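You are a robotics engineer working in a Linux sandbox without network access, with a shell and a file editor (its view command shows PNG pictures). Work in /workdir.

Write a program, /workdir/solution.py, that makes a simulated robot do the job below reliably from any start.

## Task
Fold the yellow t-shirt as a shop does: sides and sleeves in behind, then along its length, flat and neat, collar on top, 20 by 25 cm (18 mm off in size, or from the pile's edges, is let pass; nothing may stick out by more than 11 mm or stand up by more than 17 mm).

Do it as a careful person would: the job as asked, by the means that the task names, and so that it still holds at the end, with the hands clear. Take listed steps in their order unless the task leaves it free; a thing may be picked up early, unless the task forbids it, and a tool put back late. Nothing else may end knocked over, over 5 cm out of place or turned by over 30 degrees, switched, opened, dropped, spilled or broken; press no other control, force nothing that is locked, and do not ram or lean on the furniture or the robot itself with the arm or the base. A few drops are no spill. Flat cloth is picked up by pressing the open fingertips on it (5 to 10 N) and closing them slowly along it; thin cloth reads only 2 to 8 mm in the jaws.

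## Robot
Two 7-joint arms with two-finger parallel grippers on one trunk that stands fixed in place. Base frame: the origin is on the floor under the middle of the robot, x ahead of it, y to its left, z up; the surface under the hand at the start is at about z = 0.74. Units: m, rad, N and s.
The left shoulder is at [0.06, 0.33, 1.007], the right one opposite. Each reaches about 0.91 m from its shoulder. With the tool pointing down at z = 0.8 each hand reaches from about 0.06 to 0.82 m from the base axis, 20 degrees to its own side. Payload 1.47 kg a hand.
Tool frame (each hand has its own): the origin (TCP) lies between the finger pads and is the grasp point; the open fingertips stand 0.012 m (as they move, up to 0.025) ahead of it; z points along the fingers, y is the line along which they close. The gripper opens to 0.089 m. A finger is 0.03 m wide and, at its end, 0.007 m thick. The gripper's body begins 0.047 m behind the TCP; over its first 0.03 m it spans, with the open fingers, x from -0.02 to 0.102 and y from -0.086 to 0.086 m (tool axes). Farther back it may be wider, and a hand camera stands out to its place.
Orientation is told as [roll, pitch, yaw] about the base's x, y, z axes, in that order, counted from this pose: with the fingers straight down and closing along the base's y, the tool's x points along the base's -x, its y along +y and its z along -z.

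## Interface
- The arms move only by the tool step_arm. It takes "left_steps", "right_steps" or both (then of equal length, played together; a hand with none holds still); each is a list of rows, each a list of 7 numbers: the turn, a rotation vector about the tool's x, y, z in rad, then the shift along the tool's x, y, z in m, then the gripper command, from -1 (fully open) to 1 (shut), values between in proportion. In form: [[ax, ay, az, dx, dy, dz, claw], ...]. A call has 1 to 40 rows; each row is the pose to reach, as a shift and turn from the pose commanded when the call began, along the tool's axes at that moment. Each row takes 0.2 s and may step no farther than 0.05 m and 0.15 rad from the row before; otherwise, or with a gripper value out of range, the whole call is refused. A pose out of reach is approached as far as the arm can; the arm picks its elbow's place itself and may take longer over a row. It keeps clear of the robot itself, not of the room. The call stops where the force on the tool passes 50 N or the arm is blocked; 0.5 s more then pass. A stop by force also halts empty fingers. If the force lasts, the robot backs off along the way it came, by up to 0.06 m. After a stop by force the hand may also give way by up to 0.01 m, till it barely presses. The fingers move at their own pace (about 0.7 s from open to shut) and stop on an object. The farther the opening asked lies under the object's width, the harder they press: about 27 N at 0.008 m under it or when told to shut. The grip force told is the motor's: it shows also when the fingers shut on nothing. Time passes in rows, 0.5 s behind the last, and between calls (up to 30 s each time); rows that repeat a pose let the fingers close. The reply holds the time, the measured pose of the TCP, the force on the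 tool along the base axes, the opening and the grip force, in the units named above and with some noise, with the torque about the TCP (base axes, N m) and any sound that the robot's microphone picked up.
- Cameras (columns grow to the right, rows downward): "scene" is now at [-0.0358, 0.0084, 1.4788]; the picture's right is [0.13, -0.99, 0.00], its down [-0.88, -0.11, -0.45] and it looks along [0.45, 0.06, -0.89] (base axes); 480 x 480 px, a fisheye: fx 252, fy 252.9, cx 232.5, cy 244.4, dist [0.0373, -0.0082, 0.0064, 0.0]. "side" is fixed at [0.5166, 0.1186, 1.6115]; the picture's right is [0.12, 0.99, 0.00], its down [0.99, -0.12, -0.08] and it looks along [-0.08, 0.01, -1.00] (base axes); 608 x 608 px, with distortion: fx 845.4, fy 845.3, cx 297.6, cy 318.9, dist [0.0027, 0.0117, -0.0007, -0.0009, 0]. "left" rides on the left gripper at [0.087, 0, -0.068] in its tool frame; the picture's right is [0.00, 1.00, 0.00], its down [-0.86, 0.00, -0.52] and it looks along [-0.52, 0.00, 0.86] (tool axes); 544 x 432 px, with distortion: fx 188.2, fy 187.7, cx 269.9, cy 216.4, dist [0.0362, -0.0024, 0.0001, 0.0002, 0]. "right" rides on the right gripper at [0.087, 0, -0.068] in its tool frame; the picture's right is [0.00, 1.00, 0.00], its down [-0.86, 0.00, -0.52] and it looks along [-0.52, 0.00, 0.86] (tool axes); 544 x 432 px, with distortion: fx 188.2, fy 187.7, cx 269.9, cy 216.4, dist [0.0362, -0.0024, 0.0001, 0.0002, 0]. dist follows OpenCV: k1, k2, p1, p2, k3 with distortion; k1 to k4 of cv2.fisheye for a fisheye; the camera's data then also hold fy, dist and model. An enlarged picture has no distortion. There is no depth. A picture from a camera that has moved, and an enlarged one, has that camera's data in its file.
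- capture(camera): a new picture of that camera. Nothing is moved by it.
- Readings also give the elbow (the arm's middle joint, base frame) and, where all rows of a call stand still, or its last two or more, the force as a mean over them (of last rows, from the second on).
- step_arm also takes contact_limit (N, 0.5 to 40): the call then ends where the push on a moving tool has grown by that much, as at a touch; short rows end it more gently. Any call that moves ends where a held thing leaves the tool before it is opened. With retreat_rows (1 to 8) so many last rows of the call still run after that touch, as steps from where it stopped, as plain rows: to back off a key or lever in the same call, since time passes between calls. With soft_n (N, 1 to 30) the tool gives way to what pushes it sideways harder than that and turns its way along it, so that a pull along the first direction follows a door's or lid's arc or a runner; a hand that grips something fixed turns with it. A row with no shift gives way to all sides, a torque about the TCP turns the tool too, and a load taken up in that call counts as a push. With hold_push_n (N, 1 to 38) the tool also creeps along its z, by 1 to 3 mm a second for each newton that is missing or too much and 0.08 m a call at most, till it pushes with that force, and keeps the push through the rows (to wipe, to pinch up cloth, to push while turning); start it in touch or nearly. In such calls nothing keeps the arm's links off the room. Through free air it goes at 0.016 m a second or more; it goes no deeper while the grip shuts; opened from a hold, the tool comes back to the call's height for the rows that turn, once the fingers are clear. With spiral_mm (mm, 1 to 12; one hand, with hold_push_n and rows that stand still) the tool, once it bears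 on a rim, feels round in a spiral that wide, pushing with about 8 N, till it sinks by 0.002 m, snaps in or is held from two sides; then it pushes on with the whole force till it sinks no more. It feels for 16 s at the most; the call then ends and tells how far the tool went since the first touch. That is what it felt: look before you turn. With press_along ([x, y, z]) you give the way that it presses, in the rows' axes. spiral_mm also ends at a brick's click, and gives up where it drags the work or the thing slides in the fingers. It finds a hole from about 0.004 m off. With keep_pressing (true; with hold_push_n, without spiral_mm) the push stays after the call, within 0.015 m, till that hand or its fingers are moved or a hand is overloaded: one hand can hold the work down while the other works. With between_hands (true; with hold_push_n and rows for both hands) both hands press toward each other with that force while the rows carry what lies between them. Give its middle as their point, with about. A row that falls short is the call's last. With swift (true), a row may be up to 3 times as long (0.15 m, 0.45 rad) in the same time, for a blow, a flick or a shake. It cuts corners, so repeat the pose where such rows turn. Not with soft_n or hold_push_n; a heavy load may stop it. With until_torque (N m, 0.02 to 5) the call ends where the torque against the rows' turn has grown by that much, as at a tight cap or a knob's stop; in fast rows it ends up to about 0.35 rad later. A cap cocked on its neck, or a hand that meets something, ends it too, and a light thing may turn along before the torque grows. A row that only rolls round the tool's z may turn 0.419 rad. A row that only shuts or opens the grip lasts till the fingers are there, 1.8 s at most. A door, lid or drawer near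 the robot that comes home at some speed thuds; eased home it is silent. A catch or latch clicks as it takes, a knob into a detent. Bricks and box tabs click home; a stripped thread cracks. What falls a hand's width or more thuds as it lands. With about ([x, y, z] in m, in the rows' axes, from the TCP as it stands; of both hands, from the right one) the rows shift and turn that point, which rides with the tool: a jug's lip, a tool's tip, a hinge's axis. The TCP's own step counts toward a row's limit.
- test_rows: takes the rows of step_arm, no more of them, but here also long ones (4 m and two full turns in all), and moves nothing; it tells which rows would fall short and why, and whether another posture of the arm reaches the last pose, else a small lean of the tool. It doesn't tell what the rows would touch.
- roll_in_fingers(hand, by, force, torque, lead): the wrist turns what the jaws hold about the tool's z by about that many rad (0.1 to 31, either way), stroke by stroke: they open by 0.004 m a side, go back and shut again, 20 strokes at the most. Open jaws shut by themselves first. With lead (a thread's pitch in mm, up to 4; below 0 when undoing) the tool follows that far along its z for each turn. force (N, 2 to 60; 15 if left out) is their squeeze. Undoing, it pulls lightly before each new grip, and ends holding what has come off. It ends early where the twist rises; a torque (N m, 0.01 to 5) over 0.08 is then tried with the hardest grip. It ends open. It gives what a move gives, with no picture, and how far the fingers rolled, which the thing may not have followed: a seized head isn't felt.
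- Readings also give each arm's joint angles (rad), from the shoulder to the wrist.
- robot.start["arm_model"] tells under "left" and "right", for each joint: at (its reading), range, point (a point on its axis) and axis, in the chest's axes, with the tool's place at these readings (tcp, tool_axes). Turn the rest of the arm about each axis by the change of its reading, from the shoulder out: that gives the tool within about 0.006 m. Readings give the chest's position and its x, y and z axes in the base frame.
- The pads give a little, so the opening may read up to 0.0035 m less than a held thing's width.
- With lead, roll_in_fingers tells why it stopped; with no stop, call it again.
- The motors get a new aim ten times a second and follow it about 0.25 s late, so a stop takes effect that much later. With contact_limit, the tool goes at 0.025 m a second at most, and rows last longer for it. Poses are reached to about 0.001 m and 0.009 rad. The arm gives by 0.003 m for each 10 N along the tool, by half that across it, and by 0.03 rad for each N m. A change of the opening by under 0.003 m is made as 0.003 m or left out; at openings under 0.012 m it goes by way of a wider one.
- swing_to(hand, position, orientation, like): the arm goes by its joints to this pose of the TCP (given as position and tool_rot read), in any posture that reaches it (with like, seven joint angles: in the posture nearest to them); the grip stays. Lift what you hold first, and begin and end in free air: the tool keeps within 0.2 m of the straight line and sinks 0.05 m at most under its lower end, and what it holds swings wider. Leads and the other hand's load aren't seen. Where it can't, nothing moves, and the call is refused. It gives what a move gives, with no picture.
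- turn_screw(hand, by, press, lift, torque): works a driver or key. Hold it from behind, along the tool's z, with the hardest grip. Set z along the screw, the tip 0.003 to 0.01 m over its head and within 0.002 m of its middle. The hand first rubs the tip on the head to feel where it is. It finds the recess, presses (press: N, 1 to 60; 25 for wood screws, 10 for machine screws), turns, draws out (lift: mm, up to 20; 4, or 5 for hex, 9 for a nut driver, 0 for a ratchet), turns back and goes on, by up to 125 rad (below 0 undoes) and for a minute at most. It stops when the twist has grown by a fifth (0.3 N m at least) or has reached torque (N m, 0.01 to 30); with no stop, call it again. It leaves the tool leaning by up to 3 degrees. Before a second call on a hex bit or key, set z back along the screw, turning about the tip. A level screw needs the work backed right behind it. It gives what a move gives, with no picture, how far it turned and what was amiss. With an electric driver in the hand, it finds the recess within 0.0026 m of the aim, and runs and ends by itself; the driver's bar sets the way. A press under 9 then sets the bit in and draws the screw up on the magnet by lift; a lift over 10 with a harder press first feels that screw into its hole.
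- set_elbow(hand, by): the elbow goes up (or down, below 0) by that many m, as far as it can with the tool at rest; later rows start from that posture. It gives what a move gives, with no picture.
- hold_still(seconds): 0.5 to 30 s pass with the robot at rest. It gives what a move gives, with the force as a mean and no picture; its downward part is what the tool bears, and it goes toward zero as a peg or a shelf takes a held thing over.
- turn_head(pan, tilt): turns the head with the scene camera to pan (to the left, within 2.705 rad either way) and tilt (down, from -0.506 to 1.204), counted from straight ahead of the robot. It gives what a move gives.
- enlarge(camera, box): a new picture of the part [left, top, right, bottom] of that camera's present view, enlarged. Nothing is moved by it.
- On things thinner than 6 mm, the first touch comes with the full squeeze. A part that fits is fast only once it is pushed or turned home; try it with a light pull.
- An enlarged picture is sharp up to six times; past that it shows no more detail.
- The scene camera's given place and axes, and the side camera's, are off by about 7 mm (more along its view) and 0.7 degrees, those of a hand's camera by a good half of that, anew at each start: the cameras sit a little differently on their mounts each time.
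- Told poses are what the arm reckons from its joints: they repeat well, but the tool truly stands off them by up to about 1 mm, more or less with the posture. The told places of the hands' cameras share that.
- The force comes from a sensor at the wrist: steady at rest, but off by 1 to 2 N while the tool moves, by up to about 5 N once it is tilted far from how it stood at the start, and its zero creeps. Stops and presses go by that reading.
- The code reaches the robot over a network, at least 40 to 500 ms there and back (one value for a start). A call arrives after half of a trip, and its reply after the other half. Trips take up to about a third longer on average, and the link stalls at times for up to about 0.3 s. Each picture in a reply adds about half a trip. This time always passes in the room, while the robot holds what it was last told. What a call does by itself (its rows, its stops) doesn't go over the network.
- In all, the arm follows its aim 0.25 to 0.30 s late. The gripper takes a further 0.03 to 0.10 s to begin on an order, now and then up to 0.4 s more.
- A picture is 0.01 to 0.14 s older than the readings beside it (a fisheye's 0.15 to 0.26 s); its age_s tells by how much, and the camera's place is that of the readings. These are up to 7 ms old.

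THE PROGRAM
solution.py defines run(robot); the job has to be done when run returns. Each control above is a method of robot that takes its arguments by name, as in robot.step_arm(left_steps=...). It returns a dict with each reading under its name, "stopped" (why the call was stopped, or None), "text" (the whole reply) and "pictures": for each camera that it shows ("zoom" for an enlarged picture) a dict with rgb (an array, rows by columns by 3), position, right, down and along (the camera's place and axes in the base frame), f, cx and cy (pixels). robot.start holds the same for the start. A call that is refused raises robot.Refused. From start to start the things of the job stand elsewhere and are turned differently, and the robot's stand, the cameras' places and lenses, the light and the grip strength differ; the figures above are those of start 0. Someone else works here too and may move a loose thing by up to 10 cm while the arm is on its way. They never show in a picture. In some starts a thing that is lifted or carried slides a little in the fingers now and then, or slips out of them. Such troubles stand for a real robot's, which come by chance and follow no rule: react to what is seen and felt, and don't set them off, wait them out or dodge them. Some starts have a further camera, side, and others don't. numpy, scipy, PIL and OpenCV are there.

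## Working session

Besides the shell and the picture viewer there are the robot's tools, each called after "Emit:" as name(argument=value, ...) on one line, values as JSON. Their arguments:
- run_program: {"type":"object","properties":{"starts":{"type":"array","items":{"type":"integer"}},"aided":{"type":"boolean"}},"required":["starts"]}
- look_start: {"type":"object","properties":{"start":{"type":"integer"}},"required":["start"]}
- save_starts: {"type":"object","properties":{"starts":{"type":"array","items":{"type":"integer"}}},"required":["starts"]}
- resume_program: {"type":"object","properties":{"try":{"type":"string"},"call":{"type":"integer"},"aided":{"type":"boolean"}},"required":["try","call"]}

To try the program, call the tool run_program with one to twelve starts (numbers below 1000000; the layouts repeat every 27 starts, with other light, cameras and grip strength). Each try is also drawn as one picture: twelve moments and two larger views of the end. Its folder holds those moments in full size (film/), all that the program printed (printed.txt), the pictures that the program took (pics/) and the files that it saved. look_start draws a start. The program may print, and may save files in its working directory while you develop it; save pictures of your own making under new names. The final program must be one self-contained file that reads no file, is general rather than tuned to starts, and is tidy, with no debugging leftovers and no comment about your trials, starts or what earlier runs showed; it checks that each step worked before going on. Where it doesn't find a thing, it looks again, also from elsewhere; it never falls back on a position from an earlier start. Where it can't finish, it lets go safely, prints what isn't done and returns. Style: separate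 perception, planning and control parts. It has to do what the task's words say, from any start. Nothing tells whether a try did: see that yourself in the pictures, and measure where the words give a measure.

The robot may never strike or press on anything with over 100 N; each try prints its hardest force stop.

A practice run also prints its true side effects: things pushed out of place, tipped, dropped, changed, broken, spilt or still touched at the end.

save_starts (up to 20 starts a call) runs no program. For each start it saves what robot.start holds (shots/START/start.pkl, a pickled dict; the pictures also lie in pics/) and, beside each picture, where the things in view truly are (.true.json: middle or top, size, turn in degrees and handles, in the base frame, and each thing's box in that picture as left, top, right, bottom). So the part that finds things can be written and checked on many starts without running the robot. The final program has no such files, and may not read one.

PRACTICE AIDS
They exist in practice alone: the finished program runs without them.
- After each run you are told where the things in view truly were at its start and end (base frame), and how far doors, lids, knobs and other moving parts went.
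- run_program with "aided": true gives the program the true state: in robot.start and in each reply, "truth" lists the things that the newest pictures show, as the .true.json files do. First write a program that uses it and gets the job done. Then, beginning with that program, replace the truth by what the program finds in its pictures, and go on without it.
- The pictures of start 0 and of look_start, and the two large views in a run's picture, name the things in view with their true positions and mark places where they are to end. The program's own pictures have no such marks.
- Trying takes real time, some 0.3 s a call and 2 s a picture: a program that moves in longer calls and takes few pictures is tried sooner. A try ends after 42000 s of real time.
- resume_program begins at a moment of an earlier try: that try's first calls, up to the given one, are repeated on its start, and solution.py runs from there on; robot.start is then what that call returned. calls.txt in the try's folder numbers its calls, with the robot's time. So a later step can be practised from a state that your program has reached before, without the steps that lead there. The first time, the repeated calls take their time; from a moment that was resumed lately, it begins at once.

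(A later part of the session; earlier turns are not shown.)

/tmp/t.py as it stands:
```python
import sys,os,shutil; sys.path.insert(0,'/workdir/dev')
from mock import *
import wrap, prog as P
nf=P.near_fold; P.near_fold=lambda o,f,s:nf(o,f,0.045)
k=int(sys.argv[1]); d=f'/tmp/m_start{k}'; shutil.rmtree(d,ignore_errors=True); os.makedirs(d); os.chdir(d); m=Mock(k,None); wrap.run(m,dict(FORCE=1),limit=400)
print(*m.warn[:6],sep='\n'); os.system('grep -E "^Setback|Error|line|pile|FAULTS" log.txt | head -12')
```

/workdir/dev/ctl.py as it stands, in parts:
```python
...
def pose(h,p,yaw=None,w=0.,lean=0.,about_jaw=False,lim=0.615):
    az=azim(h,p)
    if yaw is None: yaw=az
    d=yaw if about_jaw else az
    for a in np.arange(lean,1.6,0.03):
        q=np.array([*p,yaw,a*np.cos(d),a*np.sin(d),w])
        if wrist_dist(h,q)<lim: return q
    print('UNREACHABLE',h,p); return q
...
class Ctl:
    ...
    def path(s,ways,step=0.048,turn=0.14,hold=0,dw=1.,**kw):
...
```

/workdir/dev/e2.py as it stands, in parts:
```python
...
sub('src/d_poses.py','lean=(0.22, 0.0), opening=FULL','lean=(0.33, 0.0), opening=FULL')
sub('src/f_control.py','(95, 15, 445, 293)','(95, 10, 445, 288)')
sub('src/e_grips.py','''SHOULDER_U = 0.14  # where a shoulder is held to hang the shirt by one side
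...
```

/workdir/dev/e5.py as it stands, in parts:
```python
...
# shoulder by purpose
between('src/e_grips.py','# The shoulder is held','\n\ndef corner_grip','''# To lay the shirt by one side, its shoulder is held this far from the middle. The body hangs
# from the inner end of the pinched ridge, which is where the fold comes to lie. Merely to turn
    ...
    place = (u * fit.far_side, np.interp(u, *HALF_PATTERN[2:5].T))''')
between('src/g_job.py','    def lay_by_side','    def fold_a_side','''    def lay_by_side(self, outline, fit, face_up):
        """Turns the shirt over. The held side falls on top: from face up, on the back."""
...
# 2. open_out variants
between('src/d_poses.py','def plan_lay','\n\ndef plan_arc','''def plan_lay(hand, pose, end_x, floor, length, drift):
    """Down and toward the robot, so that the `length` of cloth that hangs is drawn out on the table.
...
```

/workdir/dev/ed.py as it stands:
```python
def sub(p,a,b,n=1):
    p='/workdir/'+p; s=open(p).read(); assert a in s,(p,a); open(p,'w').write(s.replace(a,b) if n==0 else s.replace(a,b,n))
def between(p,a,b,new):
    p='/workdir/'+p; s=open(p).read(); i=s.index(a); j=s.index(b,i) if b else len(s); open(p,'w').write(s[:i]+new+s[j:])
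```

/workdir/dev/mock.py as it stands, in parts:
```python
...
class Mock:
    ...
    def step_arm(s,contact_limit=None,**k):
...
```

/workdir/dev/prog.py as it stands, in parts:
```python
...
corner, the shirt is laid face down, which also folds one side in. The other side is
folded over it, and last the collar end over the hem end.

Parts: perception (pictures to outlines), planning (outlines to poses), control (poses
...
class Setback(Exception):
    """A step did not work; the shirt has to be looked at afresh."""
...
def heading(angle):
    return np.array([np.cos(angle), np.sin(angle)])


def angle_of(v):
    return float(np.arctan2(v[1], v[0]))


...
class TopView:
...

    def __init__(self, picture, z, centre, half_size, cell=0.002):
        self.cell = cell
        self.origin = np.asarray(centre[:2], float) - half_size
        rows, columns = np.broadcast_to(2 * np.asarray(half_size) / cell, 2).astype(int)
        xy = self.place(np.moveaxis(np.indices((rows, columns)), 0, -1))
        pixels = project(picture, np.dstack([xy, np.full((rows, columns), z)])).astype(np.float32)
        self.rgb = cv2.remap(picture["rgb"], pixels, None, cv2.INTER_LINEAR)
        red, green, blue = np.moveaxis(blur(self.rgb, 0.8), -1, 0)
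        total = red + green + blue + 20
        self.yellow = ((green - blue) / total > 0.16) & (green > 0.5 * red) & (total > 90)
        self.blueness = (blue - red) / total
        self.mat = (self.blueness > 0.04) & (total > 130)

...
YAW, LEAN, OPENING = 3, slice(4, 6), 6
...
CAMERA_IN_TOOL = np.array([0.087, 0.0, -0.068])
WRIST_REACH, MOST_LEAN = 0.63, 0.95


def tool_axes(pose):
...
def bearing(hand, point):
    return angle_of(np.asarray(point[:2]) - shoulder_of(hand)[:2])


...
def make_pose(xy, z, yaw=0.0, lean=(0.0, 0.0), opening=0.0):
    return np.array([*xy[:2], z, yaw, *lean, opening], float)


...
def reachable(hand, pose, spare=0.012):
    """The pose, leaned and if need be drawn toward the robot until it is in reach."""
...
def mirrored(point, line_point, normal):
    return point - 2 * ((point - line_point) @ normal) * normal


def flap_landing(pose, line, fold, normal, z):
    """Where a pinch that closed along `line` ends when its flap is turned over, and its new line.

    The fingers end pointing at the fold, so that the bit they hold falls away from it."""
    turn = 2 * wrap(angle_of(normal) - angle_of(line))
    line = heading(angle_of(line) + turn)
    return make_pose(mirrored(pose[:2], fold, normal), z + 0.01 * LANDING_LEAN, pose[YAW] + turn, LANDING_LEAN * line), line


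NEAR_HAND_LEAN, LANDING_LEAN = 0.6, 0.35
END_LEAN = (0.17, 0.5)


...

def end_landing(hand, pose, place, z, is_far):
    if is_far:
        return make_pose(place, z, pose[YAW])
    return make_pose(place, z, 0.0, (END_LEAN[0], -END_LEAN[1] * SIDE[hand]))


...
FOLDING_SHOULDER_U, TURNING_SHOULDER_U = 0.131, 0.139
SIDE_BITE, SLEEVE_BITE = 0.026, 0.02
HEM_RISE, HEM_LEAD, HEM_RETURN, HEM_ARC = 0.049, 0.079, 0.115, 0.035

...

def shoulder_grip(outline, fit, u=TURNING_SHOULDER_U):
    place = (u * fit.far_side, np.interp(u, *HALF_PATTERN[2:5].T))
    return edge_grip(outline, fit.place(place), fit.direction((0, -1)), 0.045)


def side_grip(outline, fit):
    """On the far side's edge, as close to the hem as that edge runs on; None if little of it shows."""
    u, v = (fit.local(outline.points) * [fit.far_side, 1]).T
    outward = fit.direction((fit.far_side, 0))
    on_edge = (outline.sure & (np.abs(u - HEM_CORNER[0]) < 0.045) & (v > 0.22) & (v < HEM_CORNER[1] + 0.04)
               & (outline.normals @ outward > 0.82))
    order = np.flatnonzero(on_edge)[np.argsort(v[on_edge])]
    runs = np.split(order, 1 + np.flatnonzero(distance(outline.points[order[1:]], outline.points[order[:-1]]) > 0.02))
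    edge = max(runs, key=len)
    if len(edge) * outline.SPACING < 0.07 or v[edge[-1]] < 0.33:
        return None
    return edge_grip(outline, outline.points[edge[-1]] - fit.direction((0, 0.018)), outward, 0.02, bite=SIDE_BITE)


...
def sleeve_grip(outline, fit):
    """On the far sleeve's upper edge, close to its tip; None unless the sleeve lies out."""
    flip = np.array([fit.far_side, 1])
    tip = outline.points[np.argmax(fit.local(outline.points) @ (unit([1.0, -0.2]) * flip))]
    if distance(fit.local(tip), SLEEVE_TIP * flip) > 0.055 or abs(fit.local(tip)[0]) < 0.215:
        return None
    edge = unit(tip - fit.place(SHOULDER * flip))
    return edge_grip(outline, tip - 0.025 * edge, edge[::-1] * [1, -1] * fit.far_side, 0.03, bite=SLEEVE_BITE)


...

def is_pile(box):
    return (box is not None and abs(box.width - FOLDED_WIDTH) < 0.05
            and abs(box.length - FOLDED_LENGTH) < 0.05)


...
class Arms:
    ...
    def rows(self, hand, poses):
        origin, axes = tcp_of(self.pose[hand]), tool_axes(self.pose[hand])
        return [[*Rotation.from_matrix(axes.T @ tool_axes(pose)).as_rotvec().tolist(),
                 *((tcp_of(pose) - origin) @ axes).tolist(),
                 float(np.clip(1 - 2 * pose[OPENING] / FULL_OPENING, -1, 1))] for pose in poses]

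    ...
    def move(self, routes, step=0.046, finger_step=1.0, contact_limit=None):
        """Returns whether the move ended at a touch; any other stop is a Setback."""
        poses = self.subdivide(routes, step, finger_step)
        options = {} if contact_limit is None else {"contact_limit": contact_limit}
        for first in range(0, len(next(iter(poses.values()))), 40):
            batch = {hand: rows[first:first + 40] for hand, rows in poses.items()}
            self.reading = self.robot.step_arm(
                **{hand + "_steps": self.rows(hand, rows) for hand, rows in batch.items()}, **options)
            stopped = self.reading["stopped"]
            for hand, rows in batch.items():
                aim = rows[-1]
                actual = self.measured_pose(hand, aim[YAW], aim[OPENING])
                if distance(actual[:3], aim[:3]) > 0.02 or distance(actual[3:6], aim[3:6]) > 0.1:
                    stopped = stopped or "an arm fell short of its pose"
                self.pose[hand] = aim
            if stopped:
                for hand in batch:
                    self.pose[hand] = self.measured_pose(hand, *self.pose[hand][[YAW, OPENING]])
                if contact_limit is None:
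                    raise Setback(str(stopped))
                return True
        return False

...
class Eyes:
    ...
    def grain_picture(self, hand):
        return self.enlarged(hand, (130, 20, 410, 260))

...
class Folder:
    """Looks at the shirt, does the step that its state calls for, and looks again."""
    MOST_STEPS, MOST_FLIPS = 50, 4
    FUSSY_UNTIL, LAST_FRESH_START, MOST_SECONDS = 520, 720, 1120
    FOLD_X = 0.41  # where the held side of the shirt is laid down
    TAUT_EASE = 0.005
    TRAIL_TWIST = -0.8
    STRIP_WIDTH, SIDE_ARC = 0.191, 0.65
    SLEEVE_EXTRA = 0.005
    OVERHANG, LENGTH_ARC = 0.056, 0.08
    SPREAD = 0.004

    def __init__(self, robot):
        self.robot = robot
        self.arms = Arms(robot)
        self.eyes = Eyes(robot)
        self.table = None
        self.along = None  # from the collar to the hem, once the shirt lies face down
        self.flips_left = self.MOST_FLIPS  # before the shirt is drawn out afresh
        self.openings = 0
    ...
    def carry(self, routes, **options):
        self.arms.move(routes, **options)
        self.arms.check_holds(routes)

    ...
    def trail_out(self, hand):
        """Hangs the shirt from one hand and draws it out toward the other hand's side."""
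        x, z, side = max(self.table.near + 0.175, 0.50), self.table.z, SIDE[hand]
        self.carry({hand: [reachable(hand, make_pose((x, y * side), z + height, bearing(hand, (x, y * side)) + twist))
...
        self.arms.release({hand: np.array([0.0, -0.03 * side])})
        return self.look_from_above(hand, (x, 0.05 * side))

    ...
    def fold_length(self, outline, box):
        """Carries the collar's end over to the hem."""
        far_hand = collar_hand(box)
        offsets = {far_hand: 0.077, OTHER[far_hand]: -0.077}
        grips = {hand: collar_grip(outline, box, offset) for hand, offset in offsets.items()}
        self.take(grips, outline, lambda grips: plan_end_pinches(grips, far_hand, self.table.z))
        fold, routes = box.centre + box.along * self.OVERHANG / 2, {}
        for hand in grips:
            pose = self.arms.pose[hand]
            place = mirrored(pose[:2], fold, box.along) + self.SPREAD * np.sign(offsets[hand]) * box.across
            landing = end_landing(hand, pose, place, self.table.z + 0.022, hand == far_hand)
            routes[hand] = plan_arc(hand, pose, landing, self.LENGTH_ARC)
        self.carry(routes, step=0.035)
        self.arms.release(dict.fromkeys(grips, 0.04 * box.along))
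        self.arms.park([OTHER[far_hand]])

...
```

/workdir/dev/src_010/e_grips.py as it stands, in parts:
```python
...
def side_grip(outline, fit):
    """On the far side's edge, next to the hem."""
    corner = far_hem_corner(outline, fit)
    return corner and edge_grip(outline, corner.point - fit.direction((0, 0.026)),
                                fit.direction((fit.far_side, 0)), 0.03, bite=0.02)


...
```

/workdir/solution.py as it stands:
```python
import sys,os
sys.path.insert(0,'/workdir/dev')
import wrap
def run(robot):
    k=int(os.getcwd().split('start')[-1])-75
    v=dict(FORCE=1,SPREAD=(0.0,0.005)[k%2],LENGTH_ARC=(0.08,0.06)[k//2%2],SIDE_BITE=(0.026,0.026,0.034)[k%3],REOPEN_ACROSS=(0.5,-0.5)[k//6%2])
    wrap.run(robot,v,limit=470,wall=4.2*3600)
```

View /workdir/dev/t.png

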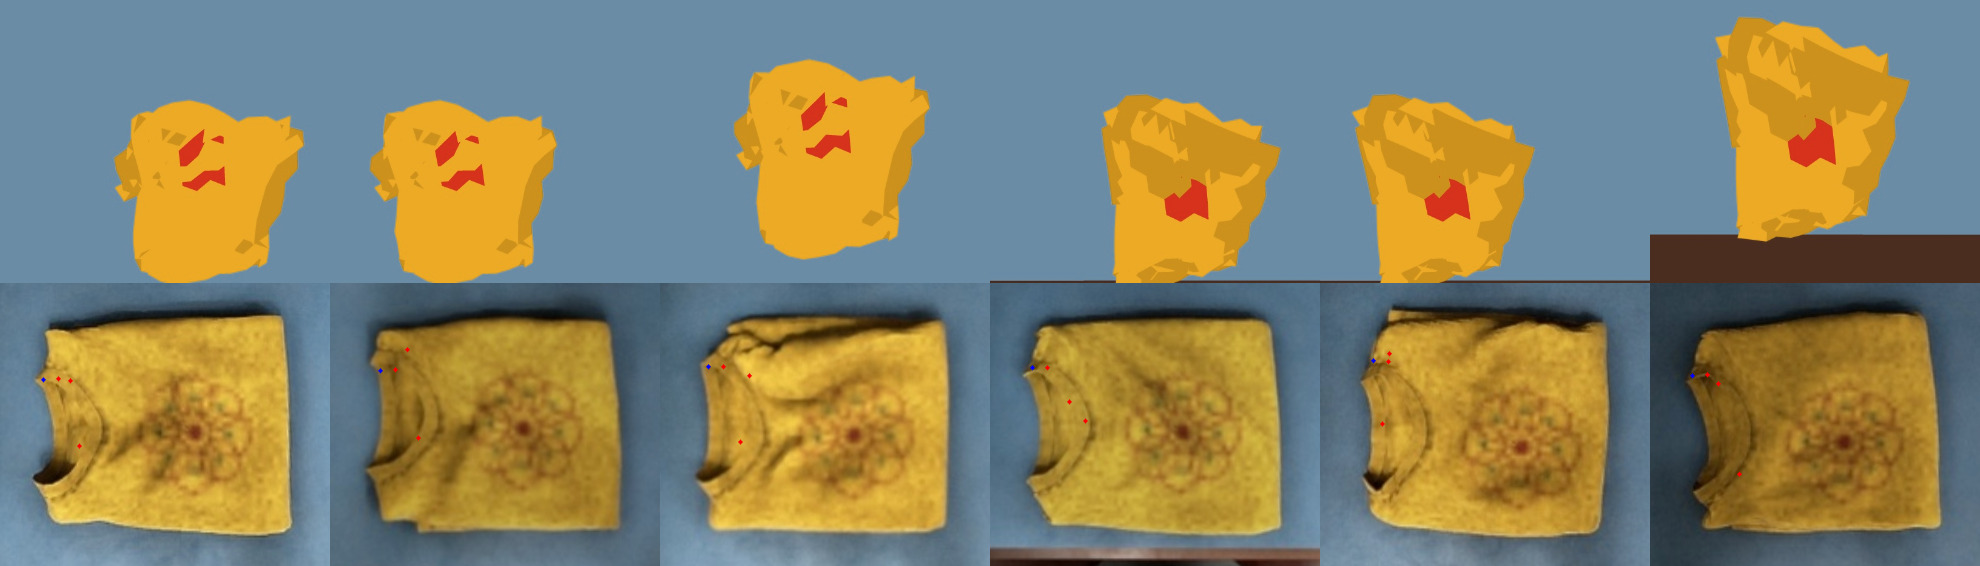

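```bash
cd /workdir; cat > /tmp/e6.py <<'EOF'
import sys; sys.path.insert(0,'/workdir/dev')
from ed import *
g='src/g_job.py'; f='src/f_control.py'; e='src/e_grips.py'; d='src/d_poses.py'; a='src/a_head.py'
sub(f,'(130, 20, 410, 260)','(130, 35, 410, 280)')
sub(f,'''            self.reading = self.robot.step_arm(
                **{hand + "_steps": self.rows(hand, rows) for hand, rows in batch.items()}, **options)
''','''            try:
                self.reading = self.robot.step_arm(
                    **{hand + "_steps": self.rows(hand, rows) for hand, rows in batch.items()}, **options)
            except self.robot.Refused as refusal:
                raise Setback(f"a move was refused: {refusal}") from refusal
''')
sub(a,'''folded over it, and last the collar end over the hem end.
''','''folded over it, and last the collar end over the hem end. The pile is then measured,
and folded afresh if it is not neat enough.
''')
between(g,'    MOST_STEPS, MOST_FLIPS','    def __init__','''    MOST_STEPS, MOST_FLIPS = 50, 4
    FUSSY_UNTIL, LAST_FRESH_START, MOST_SECONDS = 520, 720, 1120
    TAUT_EASE = 0.005
    TRAIL_TWIST = -0.8  # turns the hanging shirt so that it comes down on its flat side
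    FOLD_X = 0.41  # where the held side of the shirt is laid down
    STRIP_WIDTH, SIDE_ARC = 0.191, 0.65  # the strip comes out wider by the round of its fold
    SLEEVE_EXTRA, COLLAR_SPREAD = 0.005, 0.004  # keep the collar's end from narrowing
    OVERHANG, LENGTH_ARC = 0.056, 0.08  # the collar lies beyond the hem to make up the length

''')
sub(g,'self.SPREAD','self.COLLAR_SPREAD')
sub(g,'''        self.carry({hand: [reachable(hand, make_pose((x, y * side), z + height, bearing(hand, (x, y * side)) + twist))
                           for y, height, twist in ((self.arms.pose[hand][1] * side, 0.22, 0.0), (0.38, 0.50, self.TRAIL_TWIST),
                                                    (0.41, 0.63, self.TRAIL_TWIST), (0.15, 0.33, self.TRAIL_TWIST),
                                                    (-0.10, 0.09, self.TRAIL_TWIST / 2), (-0.21, 0.02, 0.0))]})
''','''        stages = ((self.arms.pose[hand][1] * side, 0.22, 0.0), (0.38, 0.50, 1.0), (0.41, 0.63, 1.0),
                  (0.15, 0.33, 1.0), (-0.10, 0.09, 0.5), (-0.21, 0.02, 0.0))
        self.carry({hand: [reachable(hand, make_pose((x, y * side), z + height,
                                                     bearing(hand, (x, y * side)) + twist * self.TRAIL_TWIST))
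                           for y, height, twist in stages]})
''')
sub(d,'''    line = heading(angle_of(line) + turn)
    return make_pose(mirrored(pose[:2], fold, normal), z + 0.01 * LANDING_LEAN, pose[YAW] + turn, LANDING_LEAN * line), line


NEAR_HAND_LEAN, LANDING_LEAN = 0.6, 0.35
END_LEAN = (0.17, 0.5)
''','''    place, line = mirrored(pose[:2], fold, normal), heading(angle_of(line) + turn)
    return make_pose(place, z + 0.01 * FLAP_LEAN, pose[YAW] + turn, FLAP_LEAN * line), line
''')
sub(d,'''WRIST_REACH, MOST_LEAN = 0.63, 0.95
''','''WRIST_REACH, MOST_LEAN = 0.63, 0.95
FLAP_LEAN, NEAR_HAND_LEAN, END_LEAN = 0.35, 0.6, (0.17, 0.5)
''')
sub(d,'''def end_landing(hand, pose, place, z, is_far):
''','''def end_landing(hand, pose, place, z, is_far):
    """Where a hand lays the strip's end; the near one leans out of the far one's way."""
''')
sub(e,'''SIDE_BITE, SLEEVE_BITE = 0.026, 0.02
''','')
sub(e,', bite=SIDE_BITE','')
sub(e,'bite=SLEEVE_BITE','bite=0.02')
sub(e,'def shoulder_grip(outline, fit, u=TURNING_SHOULDER_U):\n','def shoulder_grip(outline, fit, u=TURNING_SHOULDER_U):\n    """On the far shoulder, `u` from the shirt\'s middle."""\n')
sub(e,'def is_pile(box):\n','def is_pile(box):\n    """Whether the length is folded too, however neatly."""\n')
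EOF
python /tmp/e6.py; python dev/build.py; python -m pyflakes dev/prog.py 2>&1 | head; awk 'length>118' dev/prog.py; wc -l dev/prog.py; for n in $(grep -oP '^\s*def \K\w+' dev/prog.py | sort -u) $(grep -oP '\b[A-Z][A-Z_]{3,}\b' dev/prog.py | sort -u); do c=$(grep -ow $n dev/prog.py | wc -l); [ $c -lt 2 ] && echo unused $n; done; sed -n '/^class Folder/,$p' dev/prog.py | sed -n '165,300p'
```

```text
python3.13: No module named pyflakes
1314 dev/prog.py
unused CC_STAT_AREA
unused CHAIN_APPROX_NONE
unused INTER_LINEAR
unused MORPH_CLOSE
unused MORPH_ELLIPSE
unused MORPH_ERODE
unused RETR_EXTERNAL
    def open_out(self, outline, hand, grip):
        """Draws the shirt out by one corner, then hangs it by both ends and lays it down."""
        self.along, self.flips_left = None, self.MOST_FLIPS
        for tries_left in (2, 1, 0):
            self.take({hand: grip}, outline)
            outline = self.trail_out(hand)
            way = np.array([0.0, SIDE[hand]])
            grip = corner_grip(farthest_corner(outline, way))
            if np.ptp(outline.points @ way) > 0.45 or not tries_left:
                break
        by_flank, self.openings = self.openings % 3 == 1, self.openings + 1
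        self.take(by_hand(end_grips(outline, way, by_flank)), outline)
        span = distance(*(self.arms.pose[hand][:2] for hand in HANDS))
        lays = dict.fromkeys(HANDS, Lay(max(self.table.near + 0.06, 0.35)))
        self.hang_and_lay(lays, -0.08 * SIDE[hand], 0.42, np.clip((0.6 - span) / 2, 0.01, 0.08))
        self.arms.release({hand: np.array([0.0, 0.035 * SIDE[hand]]) for hand in HANDS})

    # ---- folding

    def lay_by_side(self, outline, fit, face_up):
        """Turns the shirt over. The held side falls on top: from face up, on the back.

        The hem is held farther from the middle than the shoulder, so its hand runs ahead to keep
        the shirt straight, and then turns back to lay that end of the flap."""
        hem = side_grip(outline, fit)
        folds = face_up and is_at_hem(hem, fit)
        spare = 0.0 if folds else TURNING_SHOULDER_U - FOLDING_SHOULDER_U
        hem_hand = "left" if fit.direction((0, 1))[1] > 0 else "right"
        other, side, self.along = OTHER[hem_hand], SIDE[hem_hand], None
        lines = self.take({hem_hand: hem, other: shoulder_grip(outline, fit, FOLDING_SHOULDER_U + spare)}, outline)
        end_x = max(self.table.near + 0.055, self.FOLD_X)
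        yaw = self.arms.pose[hem_hand][YAW] - angle_of(lines[hem_hand])
        lays = {hem_hand: Lay(end_x - HEM_LEAD + spare, HEM_RISE - spare, yaw), other: Lay(end_x)}
        self.hang_and_lay(lays, -0.075 * side * folds, 0.395, 0.04)
        pose = self.arms.pose[hem_hand]
        landing = make_pose(pose[:2] + [HEM_RETURN - 2 * spare, 0.0], self.table.z + 0.018, yaw)
        self.carry({hem_hand: plan_arc(hem_hand, pose, landing, HEM_ARC)[1::2]})
        self.arms.release({hem_hand: np.array([0.03, 0.0]), other: np.array([0.0, -0.035 * side])})
        if folds:
            self.along = np.array([0.0, side])

    def fold_a_side(self, outline, fit):
        """Goes on with a smooth shirt whose far side shows; returns False if it is given up."""
        face_up = outline.shows_print(fit.place(PRINT_MIDDLE))
        begun = self.along is not None and not face_up
        if begun and fit.matched.mean() < 0.52:
            return False
        fold = near_fold(outline, fit, 0.02 if self.flips_left > 2 else 0.03) if begun else None
        if fold is not None and sleeve_grip(outline, fit) is not None and is_at_hem(side_grip(outline, fit), fit):
            self.fold_second_side(outline, fit, *fold)
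            return True
        self.flips_left -= not face_up
        if self.flips_left > 0:
            self.lay_by_side(outline, fit, face_up)
        return self.flips_left > 0

    def fold_second_side(self, outline, fit, near_point, normal):
        """Carries the far sleeve and hem corner over a line parallel to the first fold."""
        self.along = fit.direction((0, 1))
        sleeve, side = sleeve_grip(outline, fit), side_grip(outline, fit)
        grips = by_hand([sleeve, side])
        lines = self.take(grips, outline)
        pleat = np.clip(SLEEVE_TIP[0] - 0.025 - abs(fit.local(sleeve.point)[0]), 0.0, 0.04)
        routes, wipes = {}, {}
        for hand, grip in grips.items():
            pull, height, extra = (pleat, 0.028, self.SLEEVE_EXTRA) if grip is sleeve else (0.0, 0.015, 0.0)
            fold = near_point + (self.STRIP_WIDTH + extra) * normal
            start = shifted(self.arms.pose[hand], pull * normal, 0.012)
            landing, line = flap_landing(start, lines[hand], fold, normal, self.table.z + height)
            routes[hand] = [reachable(hand, start),
                            *plan_arc(hand, start, landing, self.SIDE_ARC * (start[:2] - fold) @ normal)]
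            wipes[hand] = -0.035 * line
        self.carry(routes, step=0.03)
        self.arms.release(wipes)

    def fold_length(self, outline, box):
        """Carries the collar's end over to the hem."""
        far_hand = collar_hand(box)
        offsets = {far_hand: 0.077, OTHER[far_hand]: -0.077}
        grips = {hand: collar_grip(outline, box, offset) for hand, offset in offsets.items()}
        self.take(grips, outline, lambda grips: plan_end_pinches(grips, far_hand, self.table.z))
        fold, routes = box.centre + box.along * self.OVERHANG / 2, {}
        for hand in grips:
            pose = self.arms.pose[hand]
            place = mirrored(pose[:2], fold, box.along) + self.COLLAR_SPREAD * np.sign(offsets[hand]) * box.across
            landing = end_landing(hand, pose, place, self.table.z + 0.022, hand == far_hand)
            routes[hand] = plan_arc(hand, pose, landing, self.LENGTH_ARC)
        self.carry(routes, step=0.035)
        self.arms.release(dict.fromkeys(grips, 0.04 * box.along))
        self.arms.park([OTHER[far_hand]])

    def inspect(self, outline, box):
        """What is amiss with the folded pile, in words."""
        hand, pictures = "left" if box.centre[1] > 0 else "right", []
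        for offset in ((0.03, 0.05), (0.03, -0.05), (-0.04, 0.0)):
            self.arms.move({hand: [view_pose(hand, box.centre + offset, self.table.z + 0.33, lean=0.24)]})
            pictures.append(self.eyes.grain_picture(hand))
        standing = stand_up(pictures, self.table.z, box.centre)
        print(f"The pile is {box.width:.3f} by {box.length:.3f} m; {box.stick_out:.3f} m sticks out;",
              "its height could not be measured." if standing is None else f"{standing:.3f} m stands up.")
        return pile_faults(outline, box, standing, 0.0035 if self.arms.time < self.FUSSY_UNTIL else 0.0005)

    def step(self):
        """Does the next step; returns True when there is none left."""
        outline = self.survey()
        box = None if self.along is None else fit_box(outline, self.along)
        if is_pile(box):
            box = replace(box, along=-box.along)  # the collar now lies where the hem was
            faults = ", ".join(self.inspect(outline, box))
            if not faults or self.arms.time > self.LAST_FRESH_START:
                print(f"Not done: {faults}." if faults else "Done.")
                return True
            print(f"Folding afresh: {faults}.")
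            self.open_out(outline, *undoing_grip(outline, box, self.table))
        elif is_strip(box):
            self.fold_length(outline, box)
        else:
            fit = fit_pattern(outline)
            if not (far_side_shows(outline, fit) and self.fold_a_side(outline, fit)):
                self.open_out(outline, *outermost_grip(outline, fit, self.table))
        return False

    def let_go(self):
        """Sets down on the table whatever is held, then lifts the hands clear and parks them."""
        arms = self.arms
        held = [hand for hand in HANDS if arms.holds_cloth(hand)]
        shut = [hand for hand in HANDS if hand not in held and arms.pose[hand][OPENING] == 0]
        with suppress(Setback):
            if shut:
                arms.release(dict.fromkeys(shut, np.zeros(2)))
            arms.park([hand for hand in HANDS if hand not in held])
        with suppress(Setback):
            if any(arms.pose[hand][2] > self.table.z + 0.06 for hand in held):
                x = max(self.table.near + 0.15, 0.5)
                arms.move({hand: [make_pose((x, 0.2 * SIDE[hand]), self.table.z + 0.05)] for hand in held})
        with suppress(Setback):
```

```bash
cd /workdir/dev; (timeout 550 python /tmp/t.py 1 & timeout 550 python /tmp/t.py 7; wait) 2>&1 | cut -c1-200 | grep -v "err\|gap"; cd ..; cp -r src dev/src_016; cp dev/prog.py solution.py; head -22 solution.py
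```

```text
The pile is 0.216 by 0.243 m; 0.018 m sticks out; 0.043 m stands up.
FAULTS ["the pile's size is off", 'something sticks out', 'something stands up']
Folding afresh: the pile's size is off, something sticks out, something stands up.
open_out@41 first@90 second_side@120 open_out@146 flip@199 first@231 second_side@261 length@286 inspect@319(is,sticks,stands) open_out@324 flip@372 LIMIT end 402.2 The pile is 0.216 by 0.243 m; 0.018 
The pile is 0.209 by 0.231 m; 0.024 m sticks out; 0.016 m stands up.
FAULTS ["the pile's size is off", 'something sticks out', 'something stands up']
Folding afresh: the pile's size is off, something sticks out, something stands up.
open_out@41 first@92 second_side@122 length@151 inspect@180(is,sticks,stands) open_out@186 first@255 second_side@286 open_out@312 flip@361 open_out@392 LIMIT end 408.2 The pile is 0.209 by 0.231 m; 0.
"""Fold a t-shirt as a shop does, with two arms and the cameras on the head and hands.

The heap is opened by hanging it from its corners. Taken by a shoulder and a hem
corner, the shirt is laid face down, which also folds one side in. The other side is
folded over it, and last the collar end over the hem end. The pile is then measured,
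and folded afresh if it is not neat enough.

Parts: perception (pictures to outlines), planning (outlines to poses), control (poses
to robot calls) and the job itself. Units are m, rad and N, in the robot's base frame.
"""
from contextlib import suppress
from dataclasses import dataclass, replace
from itertools import combinations

import cv2
import numpy as np
from scipy.ndimage import gaussian_filter1d, maximum_filter1d, median_filter
from scipy.optimize import least_squares
from scipy.spatial import cKDTree
from scipy.spatial.transform import Rotation

HANDS = ("left", "right")
```

Emit:
run_program(starts=[141,142,143,144,145,146,147,148,149,150,151,152])

```text
start 141: the program ran to its end; ended at 207 s after 114 calls; force stops 0; side effects: none; picture: runs/016_start141/film.png
truly, at the start (base frame, m): yellow t-shirt middle [0.49, 0.057, 0.766], its own corners (two of the hem, then the upper outer ends) [[0.435, 0.033, 0.746], [0.461, 0.081, 0.742], [0.5, 0.024, 0.741], [0.486, 0.203, 0.747]], the middle of its top edge [0.529, 0.096, 0.742], 20% lying open
truly, at the end (base frame, m): yellow t-shirt middle [0.484, 0.071, 0.753], its own corners (two of the hem, then the upper outer ends) [[0.463, 0.151, 0.758], [0.512, 0.165, 0.748], [0.449, 0.076, 0.754], [0.481, 0.098, 0.759]], the middle of its top edge [0.488, 0.196, 0.742], 27% lying open
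The pile is 0.207 by 0.256 m; 0.003 m sticks out; 0.013 m stands up.
Done.

start 142: the program ran to its end; ended at 797 s after 362 calls; force stops 0; side effects: none; picture: runs/016_start142/film.png
truly, at the start (base frame, m): yellow t-shirt middle [0.578, 0.218, 0.766], its own corners (two of the hem, then the upper outer ends) [[0.526, 0.188, 0.746], [0.546, 0.238, 0.742], [0.592, 0.186, 0.741], [0.557, 0.362, 0.747]], the middle of its top edge [0.612, 0.261, 0.742], 20% lying open
truly, at the end (base frame, m): yellow t-shirt middle [0.497, -0.059, 0.756], its own corners (two of the hem, then the upper outer ends) [[0.55, -0.165, 0.75], [0.469, -0.168, 0.747], [0.522, -0.063, 0.772], [0.478, -0.024, 0.747]], the middle of its top edge [0.504, -0.181, 0.754], 25% lying open
The pile is 0.207 by 0.258 m; 0.005 m sticks out; 0.014 m stands up.
Folding afresh: something stands up.
The pile is 0.205 by 0.249 m; 0.007 m sticks out; 0.021 m stands up.
Folding afresh: something stands up.
The pile is 0.201 by 0.238 m; 0.006 m sticks out; 0.013 m stands up.
Done.

start 143: the program ran to its end; ended at 237 s after 114 calls; force stops 0; side effects: none; picture: runs/016_start143/film.png
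truly, at the start (base frame, m): yellow t-shirt middle [0.623, 0.155, 0.766], its own corners (two of the hem, then the upper outer ends) [[0.574, 0.121, 0.746], [0.59, 0.173, 0.742], [0.64, 0.124, 0.741], [0.592, 0.298, 0.747]], the middle of its top edge [0.655, 0.201, 0.742], 21% lying open
truly, at the end (base frame, m): yellow t-shirt middle [0.486, 0.07, 0.753], its own corners (two of the hem, then the upper outer ends) [[0.462, 0.153, 0.746], [0.521, 0.163, 0.745], [0.453, 0.059, 0.754], [0.494, 0.098, 0.765]], the middle of its top edge [0.503, 0.207, 0.742], 28% lying open
The pile is 0.202 by 0.262 m; 0.005 m sticks out; 0.012 m stands up.
Done.

start 144: the program ran to its end; ended at 564 s after 284 calls; force stops 0; side effects: none; picture: runs/016_start144/film.png
truly, at the start (base frame, m): yellow t-shirt middle [0.48, -0.146, 0.766], its own corners (two of the hem, then the upper outer ends) [[0.424, -0.167, 0.746], [0.453, -0.121, 0.742], [0.489, -0.18, 0.741], [0.485, 0.0, 0.747]], the middle of its top edge [0.522, -0.11, 0.742], 20% lying open
truly, at the end (base frame, m): yellow t-shirt middle [0.482, -0.082, 0.753], its own corners (two of the hem, then the upper outer ends) [[0.51, -0.177, 0.748], [0.46, -0.145, 0.748], [0.518, -0.117, 0.761], [0.425, -0.098, 0.749]], the middle of its top edge [0.499, -0.223, 0.742], 27% lying open
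The pile is 0.202 by 0.245 m; 0.006 m sticks out; 0.014 m stands up.
Folding afresh: something stands up.
The pile is 0.199 by 0.254 m; 0.006 m sticks out; 0.016 m stands up.
Folding afresh: something stands up.
The pile is 0.196 by 0.264 m; 0.005 m sticks out; 0.010 m stands up.
Done.

start 145: the program ran to its end; ended at 241 s after 100 calls; force stops 0; side effects: none; picture: runs/016_start145/film.png
truly, at the start (base frame, m): yellow t-shirt middle [0.527, -0.169, 0.766], its own corners (two of the hem, then the upper outer ends) [[0.468, -0.17, 0.746], [0.51, -0.136, 0.742], [0.524, -0.204, 0.741], [0.58, -0.033, 0.747]], the middle of its top edge [0.579, -0.149, 0.742], 20% lying open
truly, at the end (base frame, m): yellow t-shirt middle [0.476, -0.065, 0.754], its own corners (two of the hem, then the upper outer ends) [[0.525, -0.153, 0.749], [0.475, -0.145, 0.747], [0.504, -0.085, 0.758], [0.418, -0.077, 0.749]], the middle of its top edge [0.492, -0.185, 0.742], 26% lying open
The pile is 0.190 by 0.249 m; 0.006 m sticks out; 0.012 m stands up.
Done.

start 146: the program ran to its end; ended at 839 s after 356 calls; force stops 0; side effects: none; picture: runs/016_start146/film.png
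truly, at the start (base frame, m): yellow t-shirt middle [0.515, 0.086, 0.766], its own corners (two of the hem, then the upper outer ends) [[0.457, 0.072, 0.746], [0.491, 0.114, 0.742], [0.52, 0.052, 0.741], [0.537, 0.231, 0.747]], the middle of its top edge [0.561, 0.118, 0.742], 20% lying open
truly, at the end (base frame, m): yellow t-shirt middle [0.482, -0.055, 0.753], its own corners (two of the hem, then the upper outer ends) [[0.505, -0.157, 0.75], [0.43, -0.157, 0.75], [0.512, -0.054, 0.751], [0.458, -0.076, 0.747]], the middle of its top edge [0.479, -0.184, 0.743], 28% lying open
The pile is 0.216 by 0.254 m; 0.006 m sticks out; 0.015 m stands up.
Folding afresh: the pile's size is off, something stands up.
The pile is 0.213 by 0.247 m; 0.007 m sticks out; 0.014 m stands up.
Done.

start 147: the program ran to its end; ended at 846 s after 428 calls; force stops 0; side effects: none; picture: runs/016_start147/film.png
truly, at the start (base frame, m): yellow t-shirt middle [0.655, 0.139, 0.766], its own corners (two of the hem, then the upper outer ends) [[0.613, 0.095, 0.746], [0.619, 0.149, 0.742], [0.677, 0.112, 0.741], [0.594, 0.272, 0.747]], the middle of its top edge [0.676, 0.19, 0.742], 20% lying open
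truly, at the end (base frame, m): yellow t-shirt middle [0.531, 0.032, 0.754], its own corners (two of the hem, then the upper outer ends) [[0.519, 0.126, 0.747], [0.584, 0.139, 0.75], [0.506, -0.018, 0.761], [0.557, 0.057, 0.763]], the middle of its top edge [0.564, 0.163, 0.742], 27% lying open
The pile is 0.200 by 0.252 m; 0.003 m sticks out; 0.021 m stands up.
Folding afresh: something stands up.
The pile is 0.199 by 0.252 m; 0.006 m sticks out; 0.012 m stands up.
Done.

start 148: the program ran to its end; ended at 240 s after 114 calls; force stops 0; side effects: none; picture: runs/016_start148/film.png
truly, at the start (base frame, m): yellow t-shirt middle [0.577, 0.06, 0.766], its own corners (two of the hem, then the upper outer ends) [[0.518, 0.049, 0.746], [0.554, 0.09, 0.742], [0.58, 0.025, 0.741], [0.606, 0.203, 0.747]], the middle of its top edge [0.624, 0.089, 0.742], 20% lying open
truly, at the end (base frame, m): yellow t-shirt middle [0.501, 0.073, 0.755], its own corners (two of the hem, then the upper outer ends) [[0.485, 0.152, 0.747], [0.535, 0.165, 0.744], [0.463, 0.065, 0.748], [0.513, 0.102, 0.761]], the middle of its top edge [0.516, 0.203, 0.742], 27% lying open
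The pile is 0.200 by 0.259 m; 0.004 m sticks out; 0.013 m stands up.
Done.

start 149: the program ran to its end; ended at 426 s after 202 calls; force stops 0; side effects: none; picture: runs/016_start149/film.png
truly, at the start (base frame, m): yellow t-shirt middle [0.593, 0.19, 0.766], its own corners (two of the hem, then the upper outer ends) [[0.539, 0.165, 0.746], [0.563, 0.213, 0.742], [0.604, 0.157, 0.741], [0.586, 0.336, 0.747]], the middle of its top edge [0.632, 0.23, 0.742], 20% lying open
truly, at the end (base frame, m): yellow t-shirt middle [0.477, -0.068, 0.755], its own corners (two of the hem, then the upper outer ends) [[0.536, -0.176, 0.747], [0.473, -0.151, 0.755], [0.492, -0.102, 0.758], [0.441, -0.032, 0.751]], the middle of its top edge [0.493, -0.193, 0.742], 27% lying open
The pile is 0.202 by 0.256 m; 0.004 m sticks out; 0.016 m stands up.
Folding afresh: something stands up.
The pile is 0.203 by 0.251 m; 0.006 m sticks out; 0.013 m stands up.
Done.

start 150: the program ran to its end; ended at 236 s after 116 calls; force stops 0; side effects: none; picture: runs/016_start150/film.png
truly, at the start (base frame, m): yellow t-shirt middle [0.575, -0.024, 0.766], its own corners (two of the hem, then the upper outer ends) [[0.517, -0.039, 0.746], [0.549, 0.004, 0.742], [0.58, -0.058, 0.741], [0.593, 0.121, 0.747]], the middle of its top edge [0.62, 0.009, 0.742], 20% lying open
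truly, at the end (base frame, m): yellow t-shirt middle [0.501, 0.071, 0.754], its own corners (two of the hem, then the upper outer ends) [[0.466, 0.167, 0.747], [0.554, 0.178, 0.749], [0.47, 0.057, 0.745], [0.526, 0.08, 0.762]], the middle of its top edge [0.502, 0.187, 0.745], 26% lying open
The pile is 0.204 by 0.237 m; 0.002 m sticks out; 0.012 m stands up.
Done.

start 151: the program ran to its end; ended at 254 s after 114 calls; force stops 0; side effects: none; picture: runs/016_start151/film.png
truly, at the start (base frame, m): yellow t-shirt middle [0.568, 0.126, 0.766], its own corners (two of the hem, then the upper outer ends) [[0.521, 0.091, 0.746], [0.535, 0.143, 0.742], [0.586, 0.096, 0.741], [0.532, 0.268, 0.747]], the middle of its top edge [0.598, 0.173, 0.742], 20% lying open
truly, at the end (base frame, m): yellow t-shirt middle [0.486, 0.068, 0.754], its own corners (two of the hem, then the upper outer ends) [[0.465, 0.154, 0.746], [0.518, 0.153, 0.749], [0.432, 0.081, 0.749], [0.514, 0.09, 0.762]], the middle of its top edge [0.496, 0.193, 0.742], 26% lying open
The pile is 0.196 by 0.252 m; 0.004 m sticks out; 0.012 m stands up.
Done.

start 152: the program ran to its end; ended at 220 s after 116 calls; force stops 0; side effects: none; picture: runs/016_start152/film.png
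truly, at the start (base frame, m): yellow t-shirt middle [0.566, -0.004, 0.766], its own corners (two of the hem, then the upper outer ends) [[0.507, -0.011, 0.746], [0.545, 0.027, 0.742], [0.566, -0.039, 0.741], [0.606, 0.137, 0.747]], the middle of its top edge [0.615, 0.022, 0.742], 21% lying open
truly, at the end (base frame, m): yellow t-shirt middle [0.496, 0.076, 0.754], its own corners (two of the hem, then the upper outer ends) [[0.485, 0.155, 0.747], [0.538, 0.167, 0.748], [0.473, 0.064, 0.752], [0.506, 0.1, 0.756]], the middle of its top edge [0.508, 0.199, 0.742], 26% lying open
The pile is 0.202 by 0.251 m; 0.002 m sticks out; 0.013 m stands up.
Done.
```

```bash
cd /workdir; cmp solution.py dev/prog.py && echo same; ls runs/016_start141 runs/016_start141/film; ls runs/016_start141/pics | tail -12; tail -8 runs/016_start141/calls.txt | cut -c1-200; grep -c . runs/016_start1*/printed.txt; grep -h Setback runs/016_start1*/printed.txt | sort | uniq -c
```

```text
same
runs/016_start141:
calls.txt
film
film.png
pics
printed.txt
solution.py

runs/016_start141/film:
00_0s.png
01_9s.png
02_26s.png
03_40s.png
04_62s.png
05_80s.png
06_110s.png
07_126s.png
08_140s.png
09_168s.png
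10_188s.png
11_207s.png
121_left.json
121_left.png
129_scene.json
129_scene.png
131_zoom.json
131_zoom.png
133_zoom.json
133_zoom.png
135_zoom.json
135_zoom.png
137_zoom.json
137_zoom.png
107 197.0 s enlarge
108 198.6 s step_arm
109 198.7 s enlarge
110 200.6 s step_arm
111 200.7 s enlarge
112 202.4 s step_arm
113 202.5 s enlarge
114 206.9 s step_arm
runs/016_start141/printed.txt:2
runs/016_start142/printed.txt:6
runs/016_start143/printed.txt:2
runs/016_start144/printed.txt:6
runs/016_start145/printed.txt:2
runs/016_start146/printed.txt:4
runs/016_start147/printed.txt:4
runs/016_start148/printed.txt:2
runs/016_start149/printed.txt:4
runs/016_start150/printed.txt:2
runs/016_start151/printed.txt:2
runs/016_start152/printed.txt:2
```

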